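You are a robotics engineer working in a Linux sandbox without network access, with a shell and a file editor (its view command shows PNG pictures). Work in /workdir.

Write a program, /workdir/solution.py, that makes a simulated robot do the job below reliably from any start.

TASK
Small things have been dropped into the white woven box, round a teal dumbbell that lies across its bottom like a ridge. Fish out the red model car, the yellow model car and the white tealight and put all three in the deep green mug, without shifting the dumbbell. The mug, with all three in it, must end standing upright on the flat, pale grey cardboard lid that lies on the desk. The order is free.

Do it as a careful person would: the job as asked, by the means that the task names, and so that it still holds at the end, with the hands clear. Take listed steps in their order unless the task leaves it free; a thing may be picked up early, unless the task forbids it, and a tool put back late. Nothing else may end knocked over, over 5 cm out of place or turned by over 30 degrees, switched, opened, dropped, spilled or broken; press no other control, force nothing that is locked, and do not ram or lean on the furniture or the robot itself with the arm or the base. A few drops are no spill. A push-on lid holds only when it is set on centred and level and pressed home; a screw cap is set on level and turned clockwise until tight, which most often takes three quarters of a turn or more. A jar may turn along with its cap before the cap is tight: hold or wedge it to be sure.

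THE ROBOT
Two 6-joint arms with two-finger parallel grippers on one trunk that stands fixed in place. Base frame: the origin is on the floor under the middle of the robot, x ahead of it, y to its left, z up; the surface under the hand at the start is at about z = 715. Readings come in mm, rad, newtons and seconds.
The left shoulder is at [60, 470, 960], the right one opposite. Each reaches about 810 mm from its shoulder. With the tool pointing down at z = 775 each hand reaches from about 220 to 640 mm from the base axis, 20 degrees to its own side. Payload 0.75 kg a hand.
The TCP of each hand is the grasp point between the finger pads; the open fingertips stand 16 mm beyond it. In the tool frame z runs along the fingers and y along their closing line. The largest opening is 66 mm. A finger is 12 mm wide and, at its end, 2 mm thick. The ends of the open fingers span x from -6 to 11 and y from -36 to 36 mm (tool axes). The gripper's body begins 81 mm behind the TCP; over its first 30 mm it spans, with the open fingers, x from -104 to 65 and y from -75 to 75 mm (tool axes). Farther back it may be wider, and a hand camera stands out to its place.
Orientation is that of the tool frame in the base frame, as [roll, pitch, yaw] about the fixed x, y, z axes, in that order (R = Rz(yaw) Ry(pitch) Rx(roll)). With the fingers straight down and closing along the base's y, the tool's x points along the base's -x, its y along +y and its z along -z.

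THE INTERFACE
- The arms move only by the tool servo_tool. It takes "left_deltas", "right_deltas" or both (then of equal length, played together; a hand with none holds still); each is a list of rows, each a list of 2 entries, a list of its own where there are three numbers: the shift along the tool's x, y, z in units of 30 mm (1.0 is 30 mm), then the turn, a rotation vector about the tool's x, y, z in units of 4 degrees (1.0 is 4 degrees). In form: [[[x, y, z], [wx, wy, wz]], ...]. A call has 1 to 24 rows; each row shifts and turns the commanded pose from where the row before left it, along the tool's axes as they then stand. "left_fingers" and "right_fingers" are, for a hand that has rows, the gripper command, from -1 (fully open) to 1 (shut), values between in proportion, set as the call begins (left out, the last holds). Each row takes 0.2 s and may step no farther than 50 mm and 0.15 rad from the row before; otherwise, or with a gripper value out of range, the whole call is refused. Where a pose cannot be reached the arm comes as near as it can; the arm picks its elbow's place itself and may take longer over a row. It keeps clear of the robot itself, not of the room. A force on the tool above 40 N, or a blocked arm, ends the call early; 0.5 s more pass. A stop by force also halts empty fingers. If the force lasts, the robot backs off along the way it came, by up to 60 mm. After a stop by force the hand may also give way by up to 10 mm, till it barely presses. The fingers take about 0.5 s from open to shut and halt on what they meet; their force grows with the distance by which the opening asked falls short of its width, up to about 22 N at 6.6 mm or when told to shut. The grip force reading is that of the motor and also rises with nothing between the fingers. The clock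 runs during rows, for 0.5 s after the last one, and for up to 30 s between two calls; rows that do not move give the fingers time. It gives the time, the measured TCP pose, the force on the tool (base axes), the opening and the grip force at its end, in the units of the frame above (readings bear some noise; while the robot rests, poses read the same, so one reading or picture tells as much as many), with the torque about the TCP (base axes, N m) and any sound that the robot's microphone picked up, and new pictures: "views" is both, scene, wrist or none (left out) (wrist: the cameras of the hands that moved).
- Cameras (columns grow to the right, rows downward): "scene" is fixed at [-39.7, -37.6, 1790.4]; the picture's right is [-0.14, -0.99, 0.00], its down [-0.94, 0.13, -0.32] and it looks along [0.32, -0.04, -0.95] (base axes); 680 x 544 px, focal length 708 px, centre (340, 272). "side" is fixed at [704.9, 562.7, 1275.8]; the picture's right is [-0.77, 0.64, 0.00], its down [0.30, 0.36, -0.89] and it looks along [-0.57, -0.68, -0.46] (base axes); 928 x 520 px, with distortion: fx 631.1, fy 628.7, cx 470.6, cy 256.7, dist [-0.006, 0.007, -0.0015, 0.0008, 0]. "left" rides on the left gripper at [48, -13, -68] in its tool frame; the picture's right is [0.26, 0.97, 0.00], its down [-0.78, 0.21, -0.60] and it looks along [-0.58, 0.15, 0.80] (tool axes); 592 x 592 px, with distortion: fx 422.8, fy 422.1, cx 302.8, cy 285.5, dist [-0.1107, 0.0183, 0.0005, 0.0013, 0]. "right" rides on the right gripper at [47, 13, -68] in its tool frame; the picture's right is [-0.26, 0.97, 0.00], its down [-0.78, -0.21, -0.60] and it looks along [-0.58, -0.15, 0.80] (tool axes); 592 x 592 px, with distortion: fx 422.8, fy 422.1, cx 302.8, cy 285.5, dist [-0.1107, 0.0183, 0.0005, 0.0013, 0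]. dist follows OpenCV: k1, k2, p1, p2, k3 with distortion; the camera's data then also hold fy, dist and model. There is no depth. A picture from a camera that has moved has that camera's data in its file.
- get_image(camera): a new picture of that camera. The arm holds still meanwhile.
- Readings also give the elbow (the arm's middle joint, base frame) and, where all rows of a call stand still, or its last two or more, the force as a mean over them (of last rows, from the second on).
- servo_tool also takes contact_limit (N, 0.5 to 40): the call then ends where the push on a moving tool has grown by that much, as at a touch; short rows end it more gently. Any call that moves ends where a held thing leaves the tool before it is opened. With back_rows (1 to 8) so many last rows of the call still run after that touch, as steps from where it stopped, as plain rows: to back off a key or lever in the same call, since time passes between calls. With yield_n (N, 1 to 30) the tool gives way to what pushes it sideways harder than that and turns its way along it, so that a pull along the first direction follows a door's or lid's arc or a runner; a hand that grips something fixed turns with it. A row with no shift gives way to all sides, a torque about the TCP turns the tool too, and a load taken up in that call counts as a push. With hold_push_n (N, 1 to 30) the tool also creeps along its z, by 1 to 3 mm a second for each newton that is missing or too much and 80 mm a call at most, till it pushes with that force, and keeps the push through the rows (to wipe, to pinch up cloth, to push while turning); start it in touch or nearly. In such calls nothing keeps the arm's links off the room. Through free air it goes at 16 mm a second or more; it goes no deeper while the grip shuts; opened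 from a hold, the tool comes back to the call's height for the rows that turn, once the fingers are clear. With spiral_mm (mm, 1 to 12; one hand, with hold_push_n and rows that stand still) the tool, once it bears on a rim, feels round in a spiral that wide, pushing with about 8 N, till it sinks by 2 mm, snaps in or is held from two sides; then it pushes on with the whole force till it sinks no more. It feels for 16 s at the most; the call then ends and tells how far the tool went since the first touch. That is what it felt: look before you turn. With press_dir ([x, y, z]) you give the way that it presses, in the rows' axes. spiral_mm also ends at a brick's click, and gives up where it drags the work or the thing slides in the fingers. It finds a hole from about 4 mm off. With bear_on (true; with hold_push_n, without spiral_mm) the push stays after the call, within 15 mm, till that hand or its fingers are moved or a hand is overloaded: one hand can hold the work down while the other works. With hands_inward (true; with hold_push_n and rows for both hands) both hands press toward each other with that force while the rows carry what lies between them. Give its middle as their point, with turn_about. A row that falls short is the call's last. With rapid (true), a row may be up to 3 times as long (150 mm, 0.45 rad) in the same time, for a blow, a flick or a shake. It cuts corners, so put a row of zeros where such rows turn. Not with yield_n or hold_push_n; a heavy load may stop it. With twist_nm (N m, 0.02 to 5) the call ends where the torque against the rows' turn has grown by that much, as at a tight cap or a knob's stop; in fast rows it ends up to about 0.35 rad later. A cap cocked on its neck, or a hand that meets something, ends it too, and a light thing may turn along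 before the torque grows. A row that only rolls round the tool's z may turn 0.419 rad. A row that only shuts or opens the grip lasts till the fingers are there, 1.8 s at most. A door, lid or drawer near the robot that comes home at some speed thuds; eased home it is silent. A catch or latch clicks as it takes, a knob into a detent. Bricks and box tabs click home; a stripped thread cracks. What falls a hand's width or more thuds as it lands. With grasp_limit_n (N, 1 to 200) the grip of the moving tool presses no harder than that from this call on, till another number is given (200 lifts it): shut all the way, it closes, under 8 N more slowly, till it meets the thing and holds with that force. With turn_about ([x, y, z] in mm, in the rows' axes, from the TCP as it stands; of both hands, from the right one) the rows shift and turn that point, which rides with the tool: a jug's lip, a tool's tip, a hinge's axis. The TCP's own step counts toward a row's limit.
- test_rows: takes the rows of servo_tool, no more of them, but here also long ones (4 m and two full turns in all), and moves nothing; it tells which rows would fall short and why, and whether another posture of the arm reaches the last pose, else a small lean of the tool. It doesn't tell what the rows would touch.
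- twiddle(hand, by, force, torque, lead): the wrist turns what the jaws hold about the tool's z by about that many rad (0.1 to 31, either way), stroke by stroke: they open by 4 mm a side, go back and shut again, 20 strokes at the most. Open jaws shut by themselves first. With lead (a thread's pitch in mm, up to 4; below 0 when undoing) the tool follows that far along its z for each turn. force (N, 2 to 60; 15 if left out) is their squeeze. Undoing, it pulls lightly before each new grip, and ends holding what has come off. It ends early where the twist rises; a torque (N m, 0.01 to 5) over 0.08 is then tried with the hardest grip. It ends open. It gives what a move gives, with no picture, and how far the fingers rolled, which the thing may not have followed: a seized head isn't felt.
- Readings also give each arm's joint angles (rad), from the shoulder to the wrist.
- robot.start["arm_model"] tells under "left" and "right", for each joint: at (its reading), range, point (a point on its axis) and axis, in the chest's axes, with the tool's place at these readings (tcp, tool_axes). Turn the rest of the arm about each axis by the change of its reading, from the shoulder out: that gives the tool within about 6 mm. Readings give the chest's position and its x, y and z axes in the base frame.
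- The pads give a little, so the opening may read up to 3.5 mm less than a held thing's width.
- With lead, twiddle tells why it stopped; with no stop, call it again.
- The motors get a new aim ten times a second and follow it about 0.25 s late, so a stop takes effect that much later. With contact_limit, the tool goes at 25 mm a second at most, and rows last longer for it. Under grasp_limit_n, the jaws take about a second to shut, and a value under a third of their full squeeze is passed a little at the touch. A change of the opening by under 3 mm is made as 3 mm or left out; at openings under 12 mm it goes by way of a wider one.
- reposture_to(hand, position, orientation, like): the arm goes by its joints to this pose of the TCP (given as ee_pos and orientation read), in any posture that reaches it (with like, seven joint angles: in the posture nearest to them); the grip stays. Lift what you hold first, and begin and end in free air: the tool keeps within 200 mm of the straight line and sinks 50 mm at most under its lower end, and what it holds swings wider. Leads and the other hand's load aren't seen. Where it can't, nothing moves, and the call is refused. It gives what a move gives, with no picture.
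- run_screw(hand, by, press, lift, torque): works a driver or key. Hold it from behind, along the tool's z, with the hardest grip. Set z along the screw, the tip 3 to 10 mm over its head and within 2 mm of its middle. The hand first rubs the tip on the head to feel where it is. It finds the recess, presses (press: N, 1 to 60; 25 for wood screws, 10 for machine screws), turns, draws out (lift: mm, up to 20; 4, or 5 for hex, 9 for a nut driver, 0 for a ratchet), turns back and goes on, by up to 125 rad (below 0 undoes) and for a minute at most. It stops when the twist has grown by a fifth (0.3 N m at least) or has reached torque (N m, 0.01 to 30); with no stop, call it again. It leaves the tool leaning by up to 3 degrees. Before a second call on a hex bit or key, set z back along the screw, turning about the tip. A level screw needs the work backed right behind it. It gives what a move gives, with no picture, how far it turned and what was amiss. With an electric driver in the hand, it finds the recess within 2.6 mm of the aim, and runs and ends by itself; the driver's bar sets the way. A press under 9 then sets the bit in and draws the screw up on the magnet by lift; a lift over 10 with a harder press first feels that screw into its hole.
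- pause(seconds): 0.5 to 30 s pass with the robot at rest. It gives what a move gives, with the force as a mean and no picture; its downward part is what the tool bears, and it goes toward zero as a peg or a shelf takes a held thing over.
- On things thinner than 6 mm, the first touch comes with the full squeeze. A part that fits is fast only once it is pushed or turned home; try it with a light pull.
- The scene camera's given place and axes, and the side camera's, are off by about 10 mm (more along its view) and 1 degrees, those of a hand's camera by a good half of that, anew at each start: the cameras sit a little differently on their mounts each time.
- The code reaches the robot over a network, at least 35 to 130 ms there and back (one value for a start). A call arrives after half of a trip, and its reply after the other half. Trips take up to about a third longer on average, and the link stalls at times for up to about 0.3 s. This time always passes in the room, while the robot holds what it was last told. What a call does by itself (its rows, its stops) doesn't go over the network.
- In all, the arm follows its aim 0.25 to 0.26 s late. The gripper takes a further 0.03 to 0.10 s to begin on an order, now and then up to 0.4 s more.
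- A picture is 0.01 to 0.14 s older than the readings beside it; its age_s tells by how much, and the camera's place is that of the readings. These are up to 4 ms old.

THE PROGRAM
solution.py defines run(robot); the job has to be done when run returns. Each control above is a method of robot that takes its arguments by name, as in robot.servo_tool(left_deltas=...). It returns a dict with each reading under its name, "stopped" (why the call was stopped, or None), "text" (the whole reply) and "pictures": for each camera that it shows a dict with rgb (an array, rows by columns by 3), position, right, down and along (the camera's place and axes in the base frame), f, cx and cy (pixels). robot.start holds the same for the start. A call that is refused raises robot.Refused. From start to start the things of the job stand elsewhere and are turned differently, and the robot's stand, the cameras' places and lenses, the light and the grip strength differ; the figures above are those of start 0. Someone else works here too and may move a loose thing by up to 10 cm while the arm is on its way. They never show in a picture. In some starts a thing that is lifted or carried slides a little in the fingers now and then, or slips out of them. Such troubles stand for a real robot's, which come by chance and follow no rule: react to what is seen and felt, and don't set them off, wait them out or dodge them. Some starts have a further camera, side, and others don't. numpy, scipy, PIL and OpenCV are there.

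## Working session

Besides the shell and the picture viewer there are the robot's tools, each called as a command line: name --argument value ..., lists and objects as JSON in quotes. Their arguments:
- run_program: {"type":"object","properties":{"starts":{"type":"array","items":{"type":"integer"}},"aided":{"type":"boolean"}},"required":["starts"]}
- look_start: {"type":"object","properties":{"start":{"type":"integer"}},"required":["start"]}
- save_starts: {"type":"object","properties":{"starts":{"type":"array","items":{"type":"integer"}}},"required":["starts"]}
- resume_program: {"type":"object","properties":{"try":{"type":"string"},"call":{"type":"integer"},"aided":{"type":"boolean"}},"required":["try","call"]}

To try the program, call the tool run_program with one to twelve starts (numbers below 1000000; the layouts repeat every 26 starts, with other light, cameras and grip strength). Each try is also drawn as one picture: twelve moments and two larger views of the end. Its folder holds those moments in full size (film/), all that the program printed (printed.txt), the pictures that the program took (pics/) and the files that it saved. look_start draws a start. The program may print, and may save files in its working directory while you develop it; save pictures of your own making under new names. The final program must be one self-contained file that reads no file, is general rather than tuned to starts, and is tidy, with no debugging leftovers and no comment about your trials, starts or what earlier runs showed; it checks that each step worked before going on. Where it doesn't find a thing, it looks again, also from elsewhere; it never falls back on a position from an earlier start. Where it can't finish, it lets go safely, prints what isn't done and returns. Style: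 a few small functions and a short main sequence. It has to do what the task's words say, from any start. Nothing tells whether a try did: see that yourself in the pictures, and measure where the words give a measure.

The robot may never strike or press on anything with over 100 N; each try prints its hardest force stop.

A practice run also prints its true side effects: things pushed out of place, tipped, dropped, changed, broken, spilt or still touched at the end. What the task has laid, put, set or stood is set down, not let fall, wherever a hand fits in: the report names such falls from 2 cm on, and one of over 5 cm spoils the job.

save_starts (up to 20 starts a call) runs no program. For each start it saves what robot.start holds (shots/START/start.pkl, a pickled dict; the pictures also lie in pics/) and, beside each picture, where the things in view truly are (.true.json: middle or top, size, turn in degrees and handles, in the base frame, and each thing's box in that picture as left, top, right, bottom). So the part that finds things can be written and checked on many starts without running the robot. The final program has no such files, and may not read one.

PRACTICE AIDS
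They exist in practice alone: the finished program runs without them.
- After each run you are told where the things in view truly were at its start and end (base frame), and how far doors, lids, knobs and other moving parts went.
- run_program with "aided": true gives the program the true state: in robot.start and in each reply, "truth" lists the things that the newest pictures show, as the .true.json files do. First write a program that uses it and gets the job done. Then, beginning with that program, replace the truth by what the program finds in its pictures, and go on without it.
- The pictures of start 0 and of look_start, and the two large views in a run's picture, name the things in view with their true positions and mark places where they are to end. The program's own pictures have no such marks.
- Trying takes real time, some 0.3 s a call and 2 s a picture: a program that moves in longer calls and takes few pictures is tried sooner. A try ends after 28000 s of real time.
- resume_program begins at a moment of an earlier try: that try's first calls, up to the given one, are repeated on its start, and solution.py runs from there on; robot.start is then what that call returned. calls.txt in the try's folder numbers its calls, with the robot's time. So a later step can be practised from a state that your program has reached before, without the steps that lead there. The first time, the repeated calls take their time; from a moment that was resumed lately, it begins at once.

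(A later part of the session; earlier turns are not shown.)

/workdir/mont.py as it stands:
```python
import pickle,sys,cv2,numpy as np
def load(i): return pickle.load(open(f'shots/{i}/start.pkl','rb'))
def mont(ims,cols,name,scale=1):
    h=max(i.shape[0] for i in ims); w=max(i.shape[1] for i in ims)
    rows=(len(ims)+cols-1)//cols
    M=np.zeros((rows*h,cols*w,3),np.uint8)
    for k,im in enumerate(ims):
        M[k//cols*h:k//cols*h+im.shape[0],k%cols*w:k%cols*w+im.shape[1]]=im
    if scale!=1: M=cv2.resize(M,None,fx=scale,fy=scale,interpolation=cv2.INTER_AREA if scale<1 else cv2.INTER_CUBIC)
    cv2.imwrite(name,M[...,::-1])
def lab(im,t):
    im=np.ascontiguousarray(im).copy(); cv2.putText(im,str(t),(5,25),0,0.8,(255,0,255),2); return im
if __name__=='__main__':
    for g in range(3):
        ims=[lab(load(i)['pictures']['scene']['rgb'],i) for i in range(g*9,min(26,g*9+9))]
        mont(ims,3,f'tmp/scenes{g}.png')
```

```bash
cd /workdir; ls runs/003_start0 runs/003_start0/pics; cut -c1-260 runs/003_start0/printed.txt | head -50; head -20 runs/003_start0/calls.txt | cut -c1-200; python3 - <<'E'
from mont import *
import glob
ims=[cv2.imread(f)[...,::-1] for f in sorted(glob.glob('runs/003_start0/pics/*left.png'))]
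mont(ims,3,'tmp/m.png')
E
```

```text
runs/003_start0:
calls.txt
film
film.png
log.pkl
pics
printed.txt
solution.py

runs/003_start0/pics:
000_left.json
000_left.png
000_right.json
000_right.png
000_scene.json
000_scene.png
000_side.json
000_side.png
023_left.json
023_left.png
025_left.json
025_left.png
028_left.json
028_left.png
030_left.json
030_left.png
034_left.json
034_left.png
036_left.json
036_left.png
038_left.json
038_left.png
042_left.json
042_left.png
043_side.json
043_side.png
left cmd [ 335.6  113.4 1022. ] err [ 0.1 -0.1 -0.1] [-0.1  0.   0. ] F [5.1, -6.3, 5.1] None 0.8
time_s: 0.8
left_ee_pos: [335.7, 113.3, 1021.9]
left_orientation: [3.133, -0.007, 3.14]
left_wrist_force: [5.1, -6.3, 5.1]
left_mean force: [4.17, -6.17, 4.07]
left_torque: [0.3, 0.23, 0.01]
left_gripper_width: 66.0
left_grasp_force: 0.1
left_joint angles: [0.913, 0.328, 0.0, 1.251, 0.0, 1.573, 0.911]
left_elbow: [153.9, 349.1, 1225.0]
right_ee_pos: [413.4, -271.9, 1049.1]
right_orientation: [-3.135, -0.007, 3.141]
right_wrist_force: [-2.3, -2.1, -1.9]
right_mean force: [-1.8, -1.52, -1.99]
right_torque: [0.21, -0.08, -0.03]
right_gripper_width: 66.0
right_grasp_force: 0.1
right_joint angles: [0.511, 0.162, 0.0, 1.401, -0.003, 1.588, 0.511]
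right_elbow: [153.0, -418.0, 1247.0]
left joints allow a turn about the tool's z of: [3.84, -2.094]
chest position: [0.1, 0.1, 959.8]
chest axes: [[1.0, 0.0, 0.0], [0.0, 1.0, 0.0], [0.0, 0.0, 1.0]]
left cmd [ 335.6  113.4 1022. ] err [ 0.1 -0.1 -0.2] [-0.1  0.   0. ] F [4.9, -5.9, 4.2] None 1.6
left cmd [ 335.6  113.4 1022. ] err [ 0.  -0.1 -0.3] [-0.1  0.   0. ] F [4.1, -5.5, 3.4] None 2.4
left cmd [ 335.6  113.4 1022. ] err [ 0.   0.  -0.3] [-0.1  0.   0. ] F [3.9, -5.7, 3.0] None 3.2
left cmd [ 335.6  113.4 1002. ] err [ 0.7 -0.9  3.7] [-0.5 -0.3  0. ] F [4.4, -6.1, 6.6] None 4.0
left cmd [335.6 113.4 982. ] err [ 0.9 -1.4  7.7] [-0.8 -0.6  0. ] F [3.2, -2.9, 7.4] None 4.8
left cmd [335.6 113.4 962. ] err [ 1.1 -1.9  8.4] [-0.9 -0.7  0. ] F [2.8, -2.6, 6.4] None 5.7
left cmd [335.6 115.4 962. ] err [-0.1 -2.2  4.4] [-0.6 -0.4  0. ] F [3.5, -5.7, 7.2] None 6.5
left cmd [335.6 117.4 962. ] err [ 0.2 -1.8  1.8] [-0.3 -0.2  0. ] F [5.6, -9.1, 6.0] None 7.3
left cmd [335.6 119.4 962. ] err [-0.1 -1.9 -0.8] [-0.1  0.   0. ] F [7.5, -10.2, 5.4] None 8.1
left cmd [335.6 117.4 962. ] err [ 0.1  0.3 -0.8] [-0.1  0.   0.1] F [-1.1, 2.2, -1.2] None 8.9
left cmd [335.6 115.4 962. ] err [ 0.   2.1 -0.7] [-0.1  0.   0. ] F [-5.7, 7.6, -3.8] None 9.7
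left cmd [335.6 113.4 962. ] err [-1.1  2.4  0.5] [-0.2 -0.1 -0.1] F [-8.8, 13.5, -5.9] None 10.5
left cmd [335.6 113.4 982. ] err [-1.1  2.  -5.1] [ 0.3  0.3 -0.1] F [-6.9, 9.3, -7.4] None 11.3
left cmd [ 335.6  113.4 1002. ] err [-1.7  0.7 -7.7] [ 0.7  0.6 -0.1] F [-4.7, 6.0, -8.2] None 12.1
left cmd [ 335.6  113.4 1022. ] err [-1.5  0.3 -8.4] [ 0.8  0.7 -0.1] F [-4.2, 5.3, -8.6] None 12.9
{'stopped': None, 'text': 'left hand would fall short: row 1 (row 1: the arm is stretched; short by 190.0 mm and 0.0 rad; no clear posture reaches the last pose from here)', 'left hand would fall short': 'row 1 (row 1: the arm is stretched; short by 190.0 mm a
left cmd [ 350.  130. 1000.] err [ 0.4 -1.1  8.9] [-0.6 -0.9  0. ] F [-0.1, -1.8, 5.6] None 16.6
right cmd [ 380. -130.  940.] err [-0.8 -5.   3.1] [-0.6 -0.   0.2] F [-11.7, -12.4, -2.2] None 18.6
right cmd [ 380. -130.  940.] err [ 0.1 -1.7  1.8] [-0.2 -0.2 -0.4] F [-4.1, -5.6, 0.2] None 20.7
right cmd [ 380. -130.  940.] err [ 0.  -1.4  1.8] [-0.2 -0.2 -0.3] F [-5.0, -4.5, 0.0] None 22.8
right cmd [ 380. -130.  940.] err [ 0.8 -0.6  1.6] [-0.1 -0.3 -0.3] F [-5.3, -5.9, -1.9] None 24.9
right cmd [ 380. -130.  940.] err [ 0.5 -0.9  1.1] [-0.2 -0.3  0.5] F [3.3, 4.5, 4.0] None 31.6
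right cmd [ 380. -130.  940.] err [ 0.3 -1.   0.7] [-0.2 -0.3  0.3] F [6.9, 6.1, 5.2] None 33.7
right cmd [ 380. -130.  940.] err [ 0.3 -1.2  0.5] [-0.2 -0.3  0.2] F [4.8, 6.1, 3.1] None 34.8
taken
right cmd [ 380. -130.  940.] err [ 0.5 -0.3  1.2] [-0.1 -0.3 -0.4] F [-5.5, -7.3, -1.6] None 41.5
1 0.8 s servo_tool
2 1.6 s servo_tool
3 2.4 s servo_tool
4 3.2 s servo_tool
5 4.0 s servo_tool
6 4.8 s servo_tool
7 5.7 s servo_tool
8 6.5 s servo_tool
9 7.3 s servo_tool
10 8.1 s servo_tool
11 8.9 s servo_tool
12 9.7 s servo_tool
13 10.5 s servo_tool
14 11.3 s servo_tool
15 12.1 s servo_tool
16 12.9 s servo_tool
17 13.0 s test_rows
18 16.6 s servo_tool
19 18.6 s servo_tool
20 18.7 s get_image
```

View /workdir/tmp/m.png

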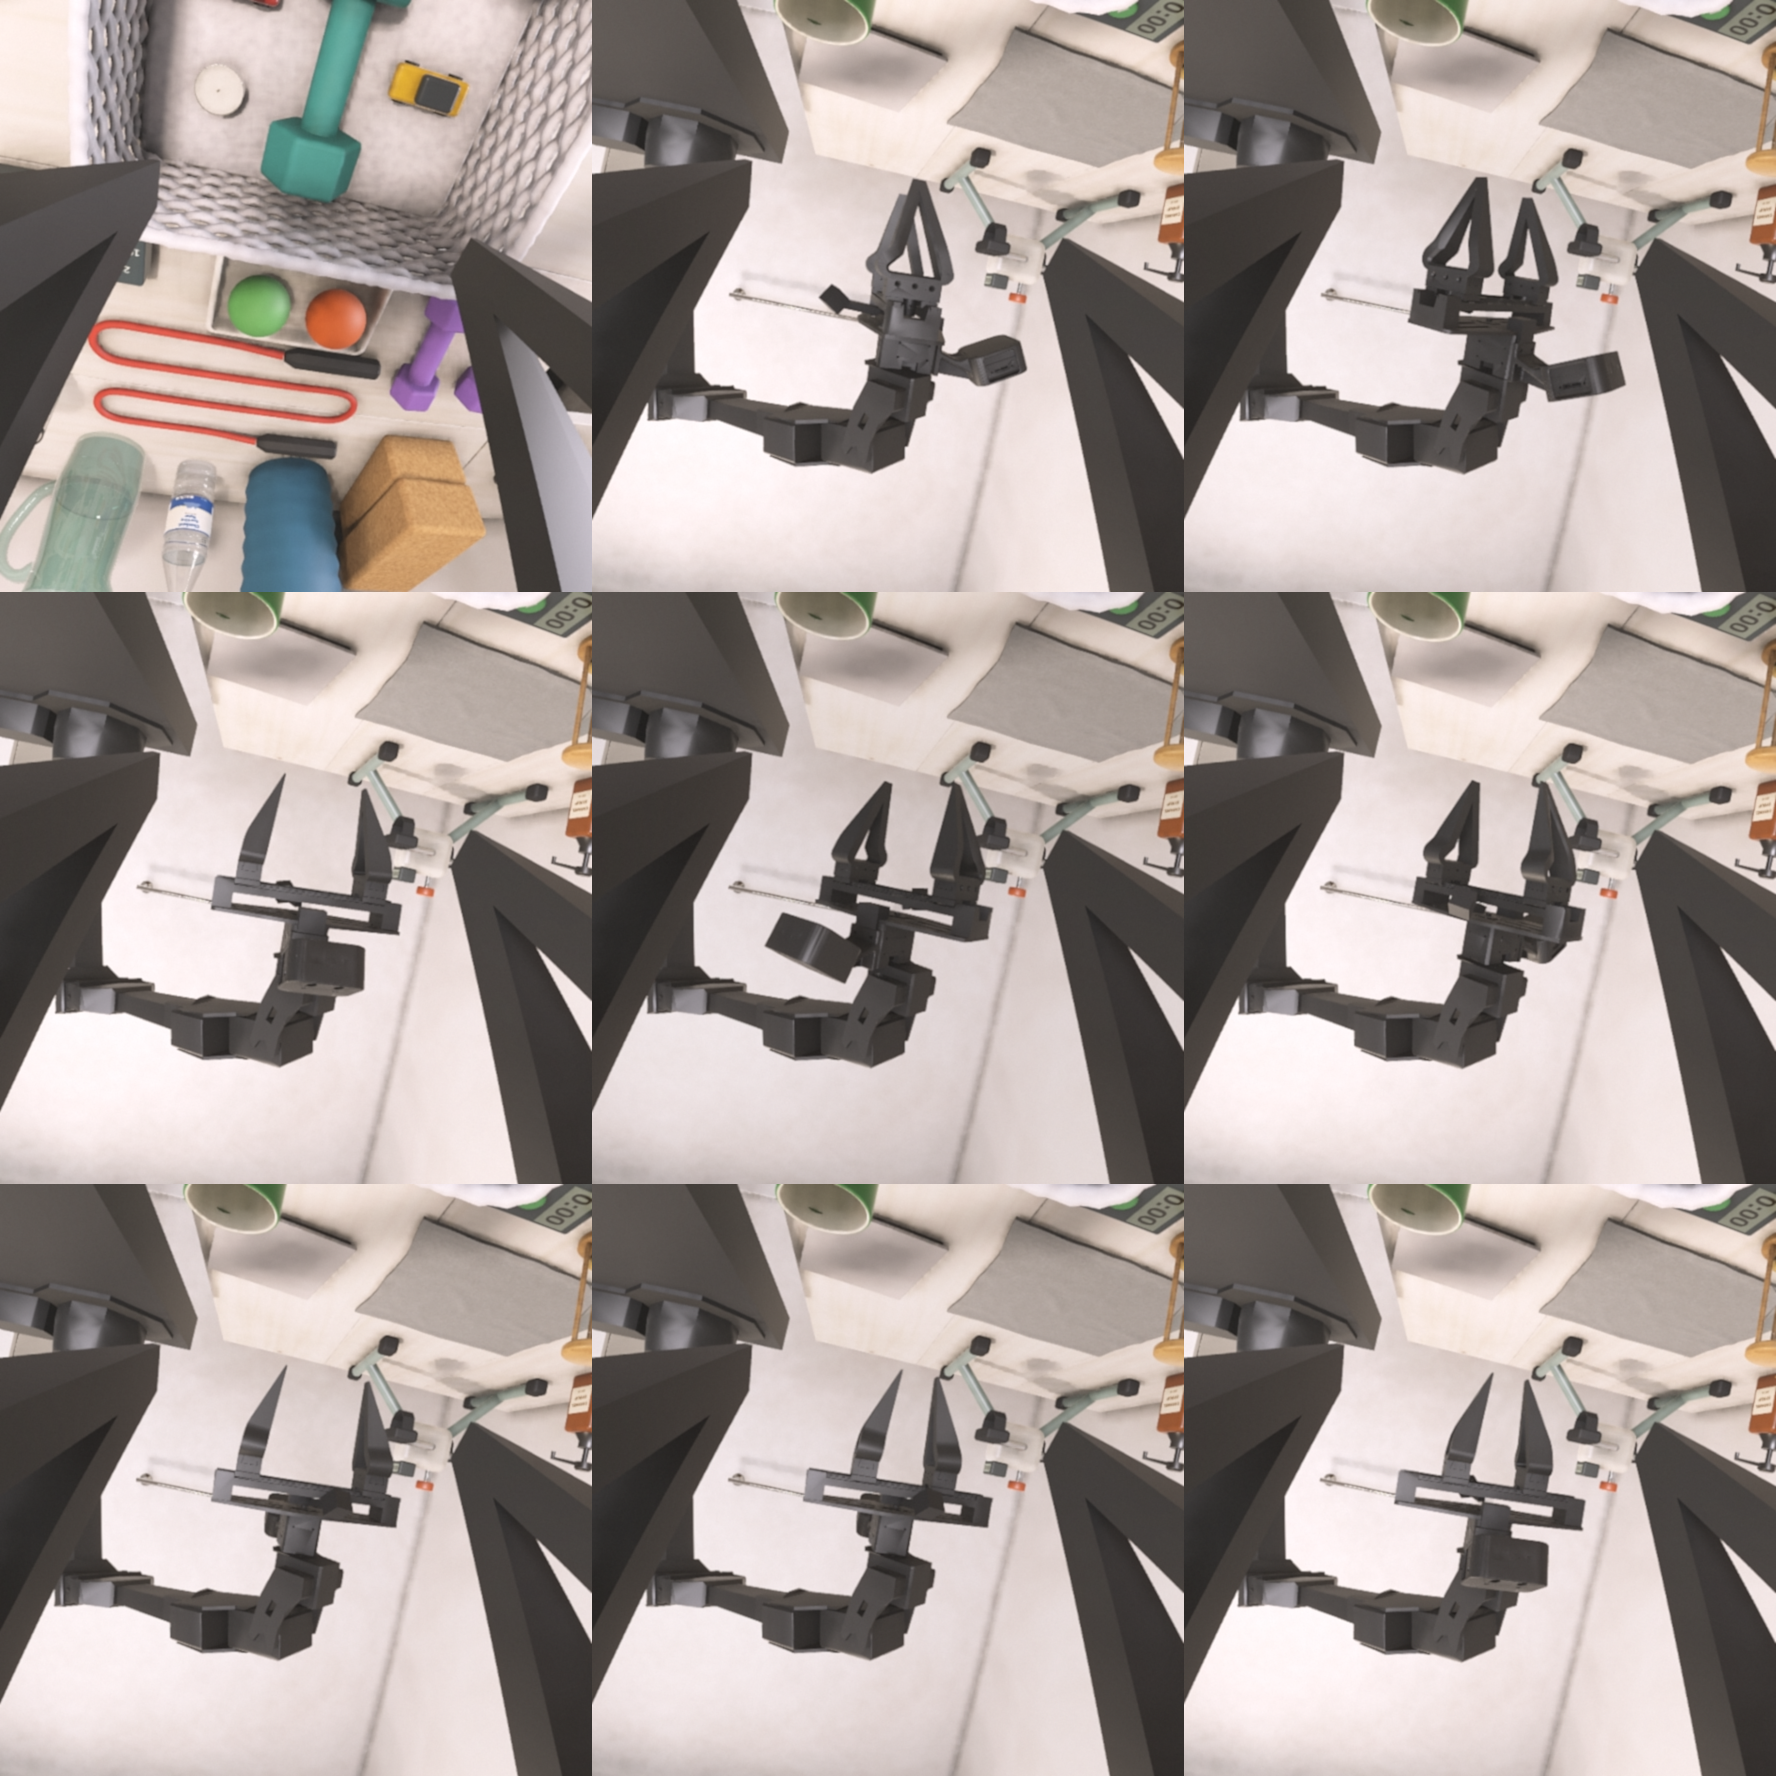

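```bash
cd /workdir; cat > geo.py <<'E'
import numpy as np, cv2
from scipy.spatial.transform import Rotation as Rot
def pose(r,h): return np.array(r[h+'_ee_pos']), Rot.from_euler('xyz',r[h+'_orientation'])
def project(p,X):
    R=np.array([p['right'],p['down'],p['along']]); c=(np.asarray(X,float)-p['position'])@R.T
    x,y=c[...,0]/c[...,2],c[...,1]/c[...,2]
    if 'dist' in p:
        k1,k2,p1,p2,k3=p['dist']; r2=x*x+y*y; g=1+k1*r2+k2*r2**2+k3*r2**3
        x,y=x*g+2*p1*x*y+p2*(r2+2*x*x), y*g+p1*(r2+2*y*y)+2*p2*x*y
    return np.stack([p['cx']+p['f']*x,p['cy']+p.get('fy',p['f'])*y],-1)
E
python3 - <<'E'
import pickle
from geo import *; from mont import *
log=pickle.load(open('runs/003_start0/log.pkl','rb'))
print(log[0].keys())
ims=[]
for k,ax in ((0,0),(2,1),(6,1)):
    r=log[k]; p=r['pictures']['left']; t,R=np.array([380.,-131,941]),Rot.from_euler('z',[0,45,90,135,-45,-90,-90][k],degrees=True)*Rot.from_euler('xyz',[np.pi,0,np.pi])
    s=3
    a,z=np.meshgrid(np.arange(-130,100,1/s),np.arange(-180,40,1/s))
    X=np.zeros(a.shape+(3,)); X[...,ax]=a; X[...,2]=z
    uv=project(p,R.apply(X.reshape(-1,3)).reshape(X.shape)+t).astype(np.float32)
    im=cv2.remap(p['rgb'],uv[...,0],uv[...,1],cv2.INTER_CUBIC); im=(255*(im/255)**0.6).astype(np.uint8)
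    for g in range(-120,100,20):
        cv2.line(im,((g+130)*s,0),((g+130)*s,999),(255,0,0),1); cv2.putText(im,str(g),((g+130)*s,12),0,0.4,(0,0,255))
    for g in range(-160,40,20):
        cv2.line(im,(0,(g+180)*s),(999,(g+180)*s),(255,0,0),1); cv2.putText(im,str(g),(0,(g+180)*s),0,0.4,(0,0,255))
    ims.append(im)
mont(ims,3,'tmp/m.png')
E
```

```text
dict_keys(['stopped', 'text', 'taken', 'truth', 'pictures'])
```

View /workdir/tmp/m.png

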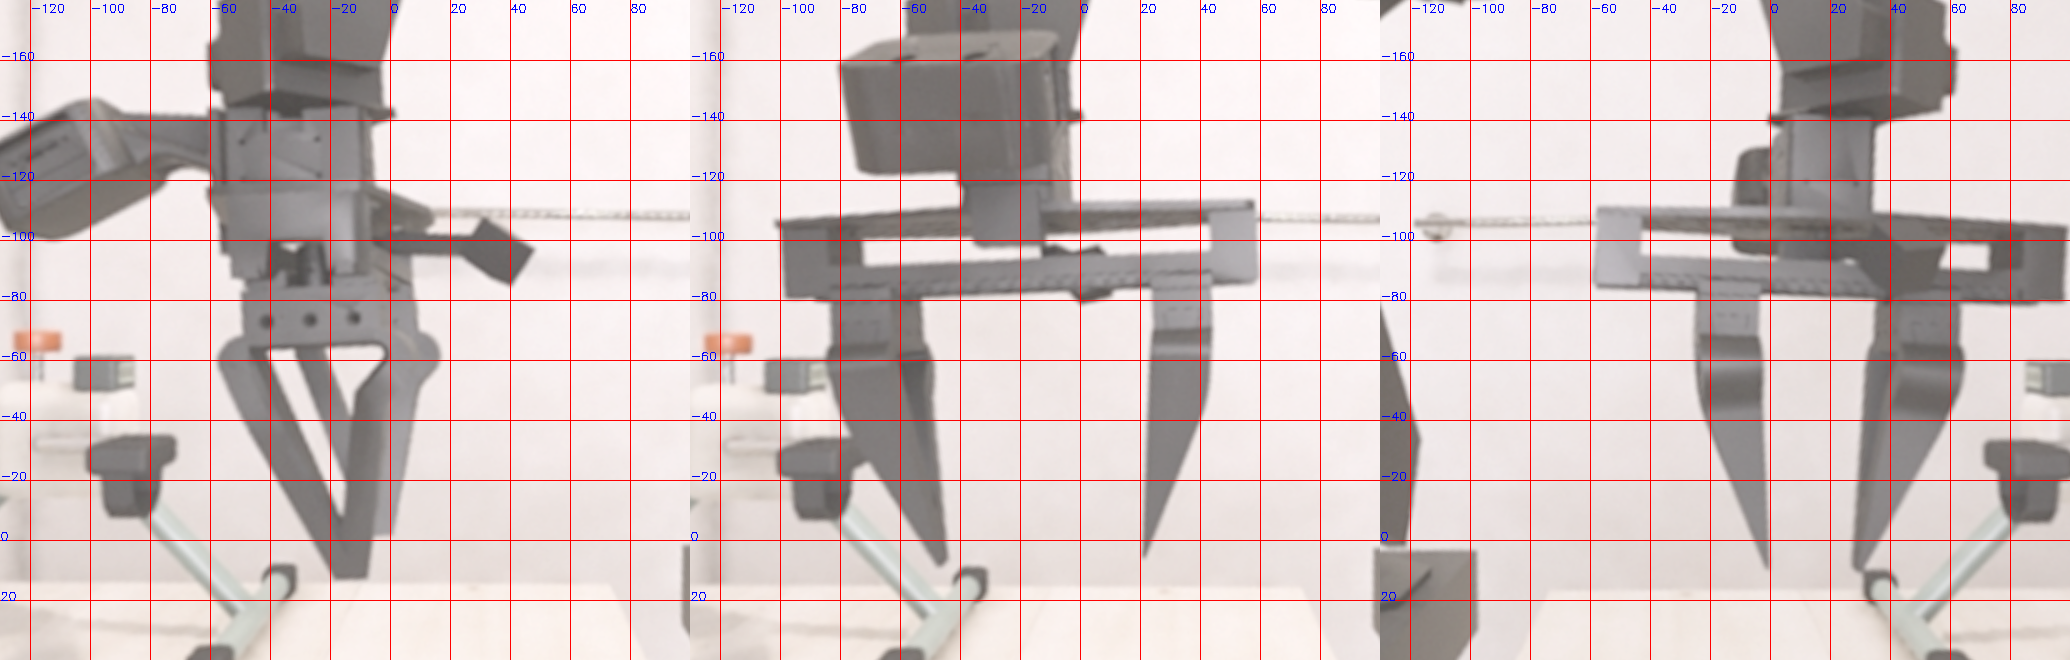

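```bash
cd /workdir
python3 - <<'E'
import pickle,json
from geo import *
from scipy.optimize import least_squares
log=pickle.load(open('runs/003_start0/log.pkl','rb'))
print(log[0]['truth'][:3]); print({k:v for k,v in log[0]['pictures']['left'].items() if k!='rgb'})
import itertools
def corners(t):
    c=np.array(list(itertools.product([-.5,.5],repeat=3)))*t['size']
    return Rot.from_euler('z',t['yaw'],degrees=True).apply(c)+t['centre']
for i in range(6):
  s=pickle.load(open(f'shots/{i}/start.pkl','rb'))
  for cam in('scene','left','right'):
    p=s['pictures'][cam]; T=[t for t in json.load(open(f'shots/{i}/pics/000_{cam}.true.json'))['things'] if 'size' in t and 'box' in t]
    H,W=p['rgb'].shape[:2]
    def res(x):
        q=dict(p); q['position']=p['position']+x[:3]
        for k in('right','down','along'): q[k]=Rot.from_rotvec(np.radians(x[3:])).apply(p[k])
        o=[]
        for t in T:
            uv=project(q,corners(t)); b=np.r_[uv.min(0),uv.max(0)]; B=np.array(t['box'])
            if B[0]>0 and B[1]>0 and B[2]<W-1 and B[3]<H-1: o+=list(b-B)
        return np.r_[o,x*1e-3]
    r=least_squares(res,np.zeros(6),loss='soft_l1'); print(i,cam,len(r.fun)-6,r.x.round(1),np.abs(r.fun).mean().round(2),np.abs(r.fun).max().round(1))
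E
```

```text
[{'name': 'model car', 'centre': [330.0, 230.0, 738.0], 'size': [62.0, 28.0, 22.0], 'yaw': -90.0, 'tilt': 0, 'foot_top_z': [727.0, 749.0]}, {'name': 'mug', 'centre': [268.0, -151.0, 762.0], 'size': [116.0, 78.0, 95.0], 'yaw': -110.0, 'tilt': 0, 'foot_top_z': [715.0, 810.0], 'handles': [[250.0, -201.0, 770.0]]}, {'name': 'model car', 'centre': [290.0, 70.0, 738.0], 'size': [62.0, 28.0, 22.0], 'yaw': -90.0, 'tilt': 0, 'foot_top_z': [727.0, 749.0]}]
{'position': array([ 338.3,  210.9, 1008.1]), 'right': array([ 0.9702,  0.1434, -0.1954]), 'down': array([0.1892, 0.0553, 0.9803]), 'along': array([ 0.1514, -0.9881,  0.0265]), 'f': 422.8, 'cx': 302.8, 'cy': 285.5, 'fy': 422.1, 'dist': array([-0.1107,  0.0183,  0.0005,  0.0013,  0.    ]), 'model': 'radial', 'age_s': 0.038}
0 scene 36 [ 33.6 -49.5  26.3   3.9   1.9   0.5] 3.09 19.0
0 left 16 [-25.7  13.5   0.2   0.6  -3.7  -1.9] 4.61 28.0
0 right 4 [-29.   41.9  53.  -11.4   1.2   8.7] 0.01 0.1
1 scene 44 [-20.9 -17.5   9.1   2.1  -1.5  -0.1] 4.48 18.0
1 left 24 [ -6.6 -11.3  20.5  -0.3   1.9  -2.3] 4.01 18.3
1 right 12 [270.5 379.   26.5 -40.4  36.9   1.8] 5.0 49.6
2 scene 32 [137.7  31.7  97.7  -2.8   8.9   0.7] 6.04 58.1
2 left 20 [ -2.7 -16.    3.3   3.7  -2.3  -2.7] 8.95 115.1
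2 right 8 [55.6 12.2 49.2 -2.7 10.4  1. ] 0.47 2.9
3 scene 40 [ 33.7 -93.4  40.5   3.4   1.4  -1.2] 3.51 17.3
3 left 16 [ 4.5 45.7  7.5 -4.7 -2.8 -1.2] 15.99 126.0
3 right 4 [-10.1  -2.7  15.1  -1.2   0.6  -0.3] 0.0 0.0
4 scene 40 [20.5 39.3 51.5 -3.1  1.7 -0.7] 4.85 18.0
4 left 24 [ -4.5 -13.6   5.2   3.7  -1.7  -1.6] 9.51 101.5
4 right 12 [20.3 24.4 45.8 -1.7  4.8  4.5] 1.98 10.7
5 scene 32 [ 32.3 -13.6   9.6   0.7   0.8  -1. ] 1.74 10.0
5 left 28 [35.3 29.3 25.6 -3.9  4.1 -1.6] 5.57 54.6
5 right 12 [   7.4 -101.4   18.1   14.7    1.3    2.6] 9.72 38.5
```

```bash
cd /workdir; cat > lib0.py <<'E'
import numpy as np, pickle
from scipy.spatial.transform import Rotation as Rot
np.set_printoptions(precision=1,suppress=True)
def pose(r,h): return np.array(r[h+'_ee_pos']), Rot.from_euler('xyz',r[h+'_orientation'])
class A:
    def __init__(s,robot):
        s.robot=robot; s.r=robot.start; s.cmd={h:pose(s.r,h) for h in('left','right')}; s.log=[]
    def move(s,h,p,R,step=30,say=True,**kw):
        p0,R0=s.cmd[h]; p=np.array(p,float)
        rv=(R0.inv()*R).as_rotvec()
        n=max(1,int(np.ceil(max(np.linalg.norm(p-p0)/step,np.linalg.norm(rv)/0.12))))
        rows=[]
        for k in range(n):
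            Rk=R0*Rot.from_rotvec(rv*k/n)
            rows.append([(Rk.inv().apply((p-p0)/n)/30).tolist(),(np.degrees(rv/n)/4).tolist()])
        for k in range(0,n,24):
            s.r=s.robot.servo_tool(**{h+'_deltas':rows[k:k+24]},**kw)
            if s.r['stopped']: break
        s.cmd[h]=(p,R)
        pm,Rm=pose(s.r,h)
        if s.r['stopped']: s.cmd[h]=(pm,Rm)
        if say: print(h,'cmd',p,'err',pm-p,np.degrees((Rm*R.inv()).as_rotvec()),'F',s.r[h+'_wrist_force'],'w',s.r[h+'_gripper_width'],s.r[h+'_grasp_force'],s.r['stopped'],s.r['time_s'])
    def go(s,h,p,R,**kw):
        p=np.array(p,float); s.move(h,p,R,say=False,**kw)
        for k in range(4):
            pm,Rm=pose(s.r,h)
            if np.linalg.norm(pm-p)<1.5 or s.r['stopped']: break
            s.move(h,s.cmd[h][0]+(p-pm)*0.9,R,say=False)
        pm,Rm=pose(s.r,h); print(h,'go',p,'err',pm-p,k,s.r['stopped'])
    def grip(s,h,w,**kw):
        s.move(h,*s.cmd[h],**{h+'_fingers':1-w/33},**kw)
    def snap(s,cam,tag=''):
        r=s.robot.get_image(camera=cam)
        s.log.append(dict(tag=tag,cam=cam,r={k:v for k,v in s.r.items() if k not in('pictures','text')},pic=r['pictures'][cam],truth=r.get('truth')))
        pickle.dump(s.log,open('log.pkl','wb'))
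        return r
def down(yaw=0,lean=(0,0)):
    """lean: degrees by which the top of the tool leans toward base x, y"""
    return Rot.from_rotvec([-lean[1],lean[0],0],degrees=True)*Rot.from_euler('z',yaw,degrees=True)*Rot.from_euler('xyz',[np.pi,0,np.pi])
def find(r,name): return [t for t in r['truth'] if t['name']==name]
def mugc(r):
    t=find(r,'mug')[0]; y=np.radians(t['yaw']); return np.array(t['centre'][:2])-19*np.array([np.cos(y),np.sin(y)])
E
cat lib0.py > solution.py; cat >> solution.py <<'E'
def run(robot):
    a=A(robot); h='left'
    car=np.array(max(find(a.r,'model car'),key=lambda t:t['centre'][1])['centre']); mug=mugc(a.r)
    a.move('right',[300,-450,1000],down(0))
    R=down(-90,(0,-15)); z=R.apply([0,0,1])
    tgt=car+[0,0,6]
    a.go(h,tgt-z*170,R); a.snap(h)
    a.grip(h,50)
    for d in (100,50,20,0):
        a.go(h,tgt-z*d,R,step=15); a.snap(h)
    a.grip(h,0); a.grip(h,0); a.snap(h); a.snap('side')
    a.go(h,tgt-z*60,R,step=15); a.snap(h,'held')
    a.go(h,tgt-z*170,R); a.snap(h,'held')
    for p,yaw,lean in [((380,250,900),-90,(0,0)),((380,250,960),-90,(0,0)),((380,250,900),-90,(0,0)),((380,250,900),0,(0,0)),((380,250,900),90,(0,0)),((380,150,900),90,(0,15)),((380,150,900),90,(15,0)),((380,150,900),0,(-15,0)),((480,150,900),0,(0,0)),((280,150,900),0,(0,0)),((280,0,900),0,(0,0)),((300,-100,900),-65,(-8,18)),((300,-50,900),-65,(-8,18))]:
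        a.move(h,p,down(yaw,lean)); a.snap(h,'held')
    R=down(-65,(-6,14))
    a.go(h,[*mug,880],R); a.snap(h,'held')
    for k in range(2):
        c=np.array(max(find(a.log[-1],'model car'),key=lambda t:t['centre'][2])['centre'])
        a.go(h,pose(a.r,h)[0]+np.r_[mug,845]-c,R); a.snap(h,'held')
    a.snap('side')
    a.grip(h,45); a.grip(h,45); a.snap(h)
    a.go(h,[*mug,900],R); a.snap(h)
E
```

```text
(no output)
```

run_program --starts '[15]' --aided true

```text
start 15: the program ran to its end; ended at 65 s after 77 calls; force stops 0; side effects: none; picture: runs/004_start15/film.png
truly, at the start (base frame, mm): model car middle [380.0, 330.0, 738.0], turned -90.0 degrees; mug middle [317.0, -1.0, 762.0], turned 27.0 degrees; model car middle [340.0, 170.0, 738.0], turned -90.0 degrees; tealight middle [420.0, 170.0, 731.0], turned -90.0 degrees; box lid middle [333.0, -296.0, 721.0], turned -143.0 degrees; dumbbell middle [380.0, 250.0, 756.0], turned 0.0 degrees; woven box middle [380.0, 250.0, 782.0], turned -90.0 degrees; model car rear wheels middle [340.0, 189.0, 729.0], turned to -0.0 degrees (shut 0.0, open 360.0); start key middle [557.0, 5.0, 751.0], slid to -0.0 (shut 0.0, open 2.0); model car front wheels middle [340.0, 151.0, 729.0], turned to -0.0 degrees (shut 0.0, open 360.0); model car front wheels middle [380.0, 311.0, 729.0], turned to -0.0 degrees (shut 0.0, open 360.0); model car rear wheels middle [380.0, 349.0, 729.0], turned to -0.0 degrees (shut 0.0, open 360.0); timer dial middle [575.0, 85.0, 759.0], turned to 0.0 degrees (shut 0.0, open 270.0); stretch timer middle [570.0, 50.0, 733.0], turned -90.0 degrees; massage ball middle [610.0, 240.0, 752.0], turned -90.0 degrees; hourglass middle [685.0, -55.0, 777.0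], turned -90.0 degrees
truly, at the end (base frame, mm): model car middle [301.0, -7.0, 744.0], turned -71.0 degrees; mug middle [317.0, -1.0, 762.0], turned 27.0 degrees; model car middle [340.0, 170.0, 738.0], turned -90.0 degrees; tealight middle [420.0, 170.0, 731.0], turned -90.0 degrees; box lid middle [333.0, -296.0, 721.0], turned -143.0 degrees; dumbbell middle [380.0, 250.0, 756.0], turned 0.0 degrees; model car front wheels middle [307.0, -27.0, 743.0], turned to -22.3 degrees (shut 0.0, open 360.0); model car rear wheels middle [296.0, 6.0, 729.0], turned to -9.5 degrees (shut 0.0, open 360.0); model car front wheels middle [340.0, 151.0, 729.0], turned to -0.0 degrees (shut 0.0, open 360.0); model car rear wheels middle [340.0, 189.0, 729.0], turned to -0.0 degrees (shut 0.0, open 360.0); start key middle [557.0, 5.0, 751.0], slid to -0.0 (shut 0.0, open 2.0); woven box middle [380.0, 250.0, 782.0], turned -90.0 degrees; stretch timer middle [570.0, 50.0, 733.0], turned -90.0 degrees; timer dial middle [575.0, 85.0, 759.0], turned to 0.0 degrees (shut 0.0, open 270.0); left pedal middle [670.0, -538.0, 896.0], turned to -0.0 degrees (shut 0.0, open 360.0); hourglass middle [685.0, -55.0, 777.0], turned -90.0 degrees
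truly, parts that move: model car rear wheels turns from 0 (shut) to 360 (open) degrees: -0 at the start, -0 to -0 on the way, -0 at the end; start key slides from 0 (shut) to 2 (open) mm: -0 at the start, -0 to -0 on the way, -0 at the end; model car front wheels turns from 0 (shut) to 360 (open) degrees: -0 at the start, -0 to -0 on the way, -0 at the end; model car front wheels turns from 0 (shut) to 360 (open) degrees: -0 at the start, -4.9 to -0 on the way, -4.9 at the end; model car rear wheels turns from 0 (shut) to 360 (open) degrees: -0 at the start, -0 to -0 on the way, -0 at the end; timer dial turns from 0 (shut) to 270 (open) degrees: 0 at the start, 0 to 0 on the way, 0 at the end; left pedal turns from 0 (shut) to 360 (open) degrees: -0 at the start, -0 to -0 on the way, -0 at the end; model car rear wheels turns from 0 (shut) to 360 (open) degrees: -2.2 at the start, -3.7 to -2.2 on the way, -3.7 at the end
[-0.6  1.  -1.6] 3 None
left cmd [377.1 288.  905.4] err [ 2.1 -1.1  1. ] [-0.3 -0.1  0.1] F [3.4, -2.7, 1.8] w 50.2 0.0 None 10.7
left go [380.  304.1 840.6] err [-0.3 -0.5 -0.1] 1 None
left go [380.  317.1 792.3] err [ 0.1 -0.8  0.6] 1 None
left go [380.  324.8 763.3] err [ 1.3 -0.6 -0. ] 1 None
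left go [380. 330. 744.] err [ 1.1 -0.6 -0.5] 2 None
left cmd [376.2 333.4 737.2] err [ 4.5 -3.7  5.9] [-0.7 -0.8 -0.2] F [1.9, -1.6, 5.9] w 27.4 29.9 None 20.9
left cmd [376.2 333.4 737.2] err [ 4.5 -3.6  5.9] [-0.7 -0.7 -0.2] F [1.4, -1.6, 5.9] w 27.4 29.6 None 21.6
left go [380.  314.5 802. ] err [ 0.3 -0.3 -1. ] 1 None
left go [380.  286.  908.2] err [-0.5  0.1 -0.7] 1 None
left cmd [380. 250. 900.] err [ 1.6 -0.9 -5.4] [ 1.1  0.7 -0.1] F [12.8, -10.3, -1.0] w 27.0 30.1 None 27.7
left cmd [380. 250. 960.] err [ -1.5   1.  -10.2] [ 1.   1.4 -0.1] F [-1.7, 0.7, -8.7] w 27.0 29.6 None 28.7
left cmd [380. 250. 900.] err [ 1.6 -0.7  8.2] [-0.3 -0.6 -0.1] F [3.0, -2.6, 5.8] w 27.0 30.1 None 29.8
left cmd [380. 250. 900.] err [ 1.6 -0.7  4.2] [-0.4 -0.6 -0.5] F [2.6, -1.4, 4.2] w 27.0 29.9 None 33.2
left cmd [380. 250. 900.] err [ 1.  -0.9  3.6] [-0.4 -0.4 -0.4] F [-2.8, 0.3, 1.4] w 27.0 30.2 None 36.8
left cmd [380. 150. 900.] err [1.2 5.7 3.6] [0.5 0.1 0.1] F [-9.5, 10.0, -0.3] w 27.0 29.4 None 38.4
left cmd [380. 150. 900.] err [1.  2.5 3. ] [-0.4 -0.4 -0.2] F [-14.6, 13.2, -2.0] w 27.0 30.2 None 39.9
left cmd [380. 150. 900.] err [ 1.8  1.3 -9.3] [1.1 0.9 0.7] F [13.1, -13.8, -2.4] w 27.0 30.6 None 43.3
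left cmd [480. 150. 900.] err [-0.5 -0.6  4.1] [ 0.1 -0.3  0.1] F [-19.3, 14.5, -3.9] w 27.0 30.5 None 44.8
left cmd [280. 150. 900.] err [ 4.  -1.5 -5.8] [0.9 0.3 0.1] F [10.0, -14.2, -1.2] w 27.0 29.8 None 46.9
left cmd [280.   0. 900.] err [-0.2  6.2 -1.3] [ 0.2 -0.4  0. ] F [-9.5, 19.1, -3.6] w 27.0 29.9 None 48.5
left cmd [ 300. -100.  900.] err [-0.6  4.6  0.5] [ 1.1 -0.3  0.2] F [-9.8, 25.0, -2.6] w 27.0 29.6 None 51.2
left cmd [300. -50. 900.] err [ -1.7  -0.1 -16.5] [2.3 0.3 0.1] F [9.0, -22.2, -1.6] w 27.0 30.1 None 52.3
left go [300.1  -9.6 880. ] err [ 1.4 -2.8  4.5] 3 None
left go [299.6  -7.  849.5] err [ 0.6 -0.1  0.4] 1 None
left go [300.3  -6.7 848.9] err [-0.4  0.4 -0.1] 1 None
left cmd [301.5  -8.3 848.5] err [-1.5  1.7  1. ] [ 0.3 -0.4 -0. ] F [-8.6, 16.8, 0.0] w 44.8 0.1 None 61.2
left cmd [301.5  -8.3 848.5] err [-1.4  1.5  1.1] [ 0.3 -0.4 -0. ] F [-6.9, 11.3, 1.9] w 44.8 0.0 None 62.0
left go [300.1  -9.6 900. ] err [ 0.3 -0.4  0.1] 2 None
```

```bash
cd /workdir; python3 - <<'E'
import pickle
from geo import *; from mont import *
np.set_printoptions(precision=1,suppress=True)
log=pickle.load(open('runs/004_start15/log.pkl','rb'))
for k,l in enumerate(log):
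    if l['tag']!='held': continue
    c=max([t for t in l['truth'] if t['name']=='model car'],key=lambda t:t['centre'][2])
    w=sorted([t for t in l['truth'] if 'wheels' in t['name']],key=lambda t:np.linalg.norm(np.subtract(t['centre'],c['centre'])))[:2]
    p,R=pose(l['r'],'left')
    ax=np.array(w[0]['axis']); 
    print(k,p,'car in tool',R.inv().apply(c['centre']-p),'axis',np.degrees(R.inv().apply(ax)),c['yaw'],c['tilt'],ax.tolist(),np.degrees(l['r']['left_joint angles']).round())
print(len(log))
mont([lab(log[k]['pic']['rgb'],k) for k in (0,1,2,3,4,5,7,22,24,26,27)]+[log[6]['pic']['rgb'][:,200:792]],4,'tmp/m.png',0.8)
E
```

```text
7 [380.3 314.2 801. ] car in tool [-0.6 -0.2  5. ] axis [-1.8 57.3  0.4] -92.0 3 [1.0, -0.03, -0.04] [ 33.  24.   0. 112. -15.  55. -47.]
8 [379.5 286.1 907.5] car in tool [-0.4  0.6  4.6] axis [-2.  57.3  0.4] -92.0 3 [1.0, -0.03, -0.04] [ 36.  15.   0. 102. -12.  74. -49.]
9 [381.6 249.1 894.6] car in tool [-1.2  0.5  5.6] axis [-1.6 57.3  0.4] -92.0 13 [1.0, -0.03, -0.02] [ 35.  14.   0. 104.  -1.  63. -55.]
10 [378.5 251.  949.8] car in tool [-0.1  0.6  4.8] axis [-1.6 57.3  0.3] -91.0 13 [1.0, -0.03, -0.03] [ 35.  10.   0.  99.  -0.  73. -56.]
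11 [381.6 249.3 908.2] car in tool [-0.3  0.3  6.2] axis [-1.6 57.3  0.6] -92.0 15 [1.0, -0.03, 0.0] [ 34.  12.   0. 105.  -0.  63. -56.]
12 [381.6 249.3 904.2] car in tool [-0.3 -0.3  5.2] axis [-1.8 57.3  0.8] -2.0 15 [0.04, 1.0, -0.02] [ 34.  12.   0. 105.   0.  62.  34.]
13 [381.  249.1 903.6] car in tool [0.1 0.  5.6] axis [-1.9 57.3  0.8] 88.0 14 [-1.0, 0.04, -0.02] [ 34.  12.   0. 105.   0.  62. 124.]
14 [381.2 155.7 903.6] car in tool [0.5 0.2 4.9] axis [-2.1 57.3  0.8] 88.0 1 [-1.0, 0.03, -0.02] [ 39.  17.   0.  99.  14.  55. 122.]
15 [381.  152.5 903. ] car in tool [ 0.5 -0.3  5.1] axis [-2.  57.3  0.7] 85.0 19 [-0.97, 0.04, 0.24] [ 40.  30.   0.  78.  10.  83. 128.]
16 [381.8 151.3 890.7] car in tool [-0.  -0.4  4.8] axis [-2.3 57.3  0.6] -2.0 28 [0.03, 1.0, 0.02] [ 50.  20.   0.  98. -14.  55.  58.]
17 [479.5 149.4 904.1] car in tool [-0.5 -0.4  5.1] axis [-1.8 57.3  0.7] -2.0 15 [0.03, 1.0, -0.01] [37. 38.  0. 62. -0. 79. 37.]
18 [284.  148.5 894.2] car in tool [ 1.  -0.6  5.2] axis [-1.8 57.3  0.9] -2.0 14 [0.03, 1.0, 0.0] [ 55.  14.   0. 104.  -0.  63.  55.]
19 [279.8   6.2 898.7] car in tool [-0.2 -1.2  4.7] axis [-2.3 57.3  0.8] -2.0 15 [0.04, 1.0, -0.01] [65. 35.  0. 69. -0. 76. 65.]
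20 [299.4 -95.4 900.5] car in tool [-1.3 -0.6  4.2] axis [-2.1 57.2  0.5] -67.0 33 [0.92, 0.39, 0.01] [67. 45.  0. 54. -1. 63.  3.]
21 [298.3 -50.1 883.5] car in tool [-0.2 -1.1  4.8] axis [-2.1 57.2  0.4] -67.0 32 [0.92, 0.39, 0.01] [66. 36.  0. 71. -1. 55.  1.]
22 [301.5 -12.4 884.5] car in tool [-1.4 -0.6  5. ] axis [-2.3 57.   0.5] -67.0 29 [0.92, 0.38, 0.0] [63. 32.  0. 78.  1. 55. -2.]
23 [300.2  -7.1 849.9] car in tool [-1.4 -1.4  4.4] axis [-2.3 57.   0.6] -67.0 30 [0.92, 0.38, 0.0] [63. 33.  0. 84.  1. 47. -3.]
24 [299.9  -6.3 848.8] car in tool [-1.4 -1.   4.3] axis [-2.4 57.   0.6] -67.0 30 [0.92, 0.38, 0.0] [63. 33.  0. 84.  1. 48. -3.]
28
```

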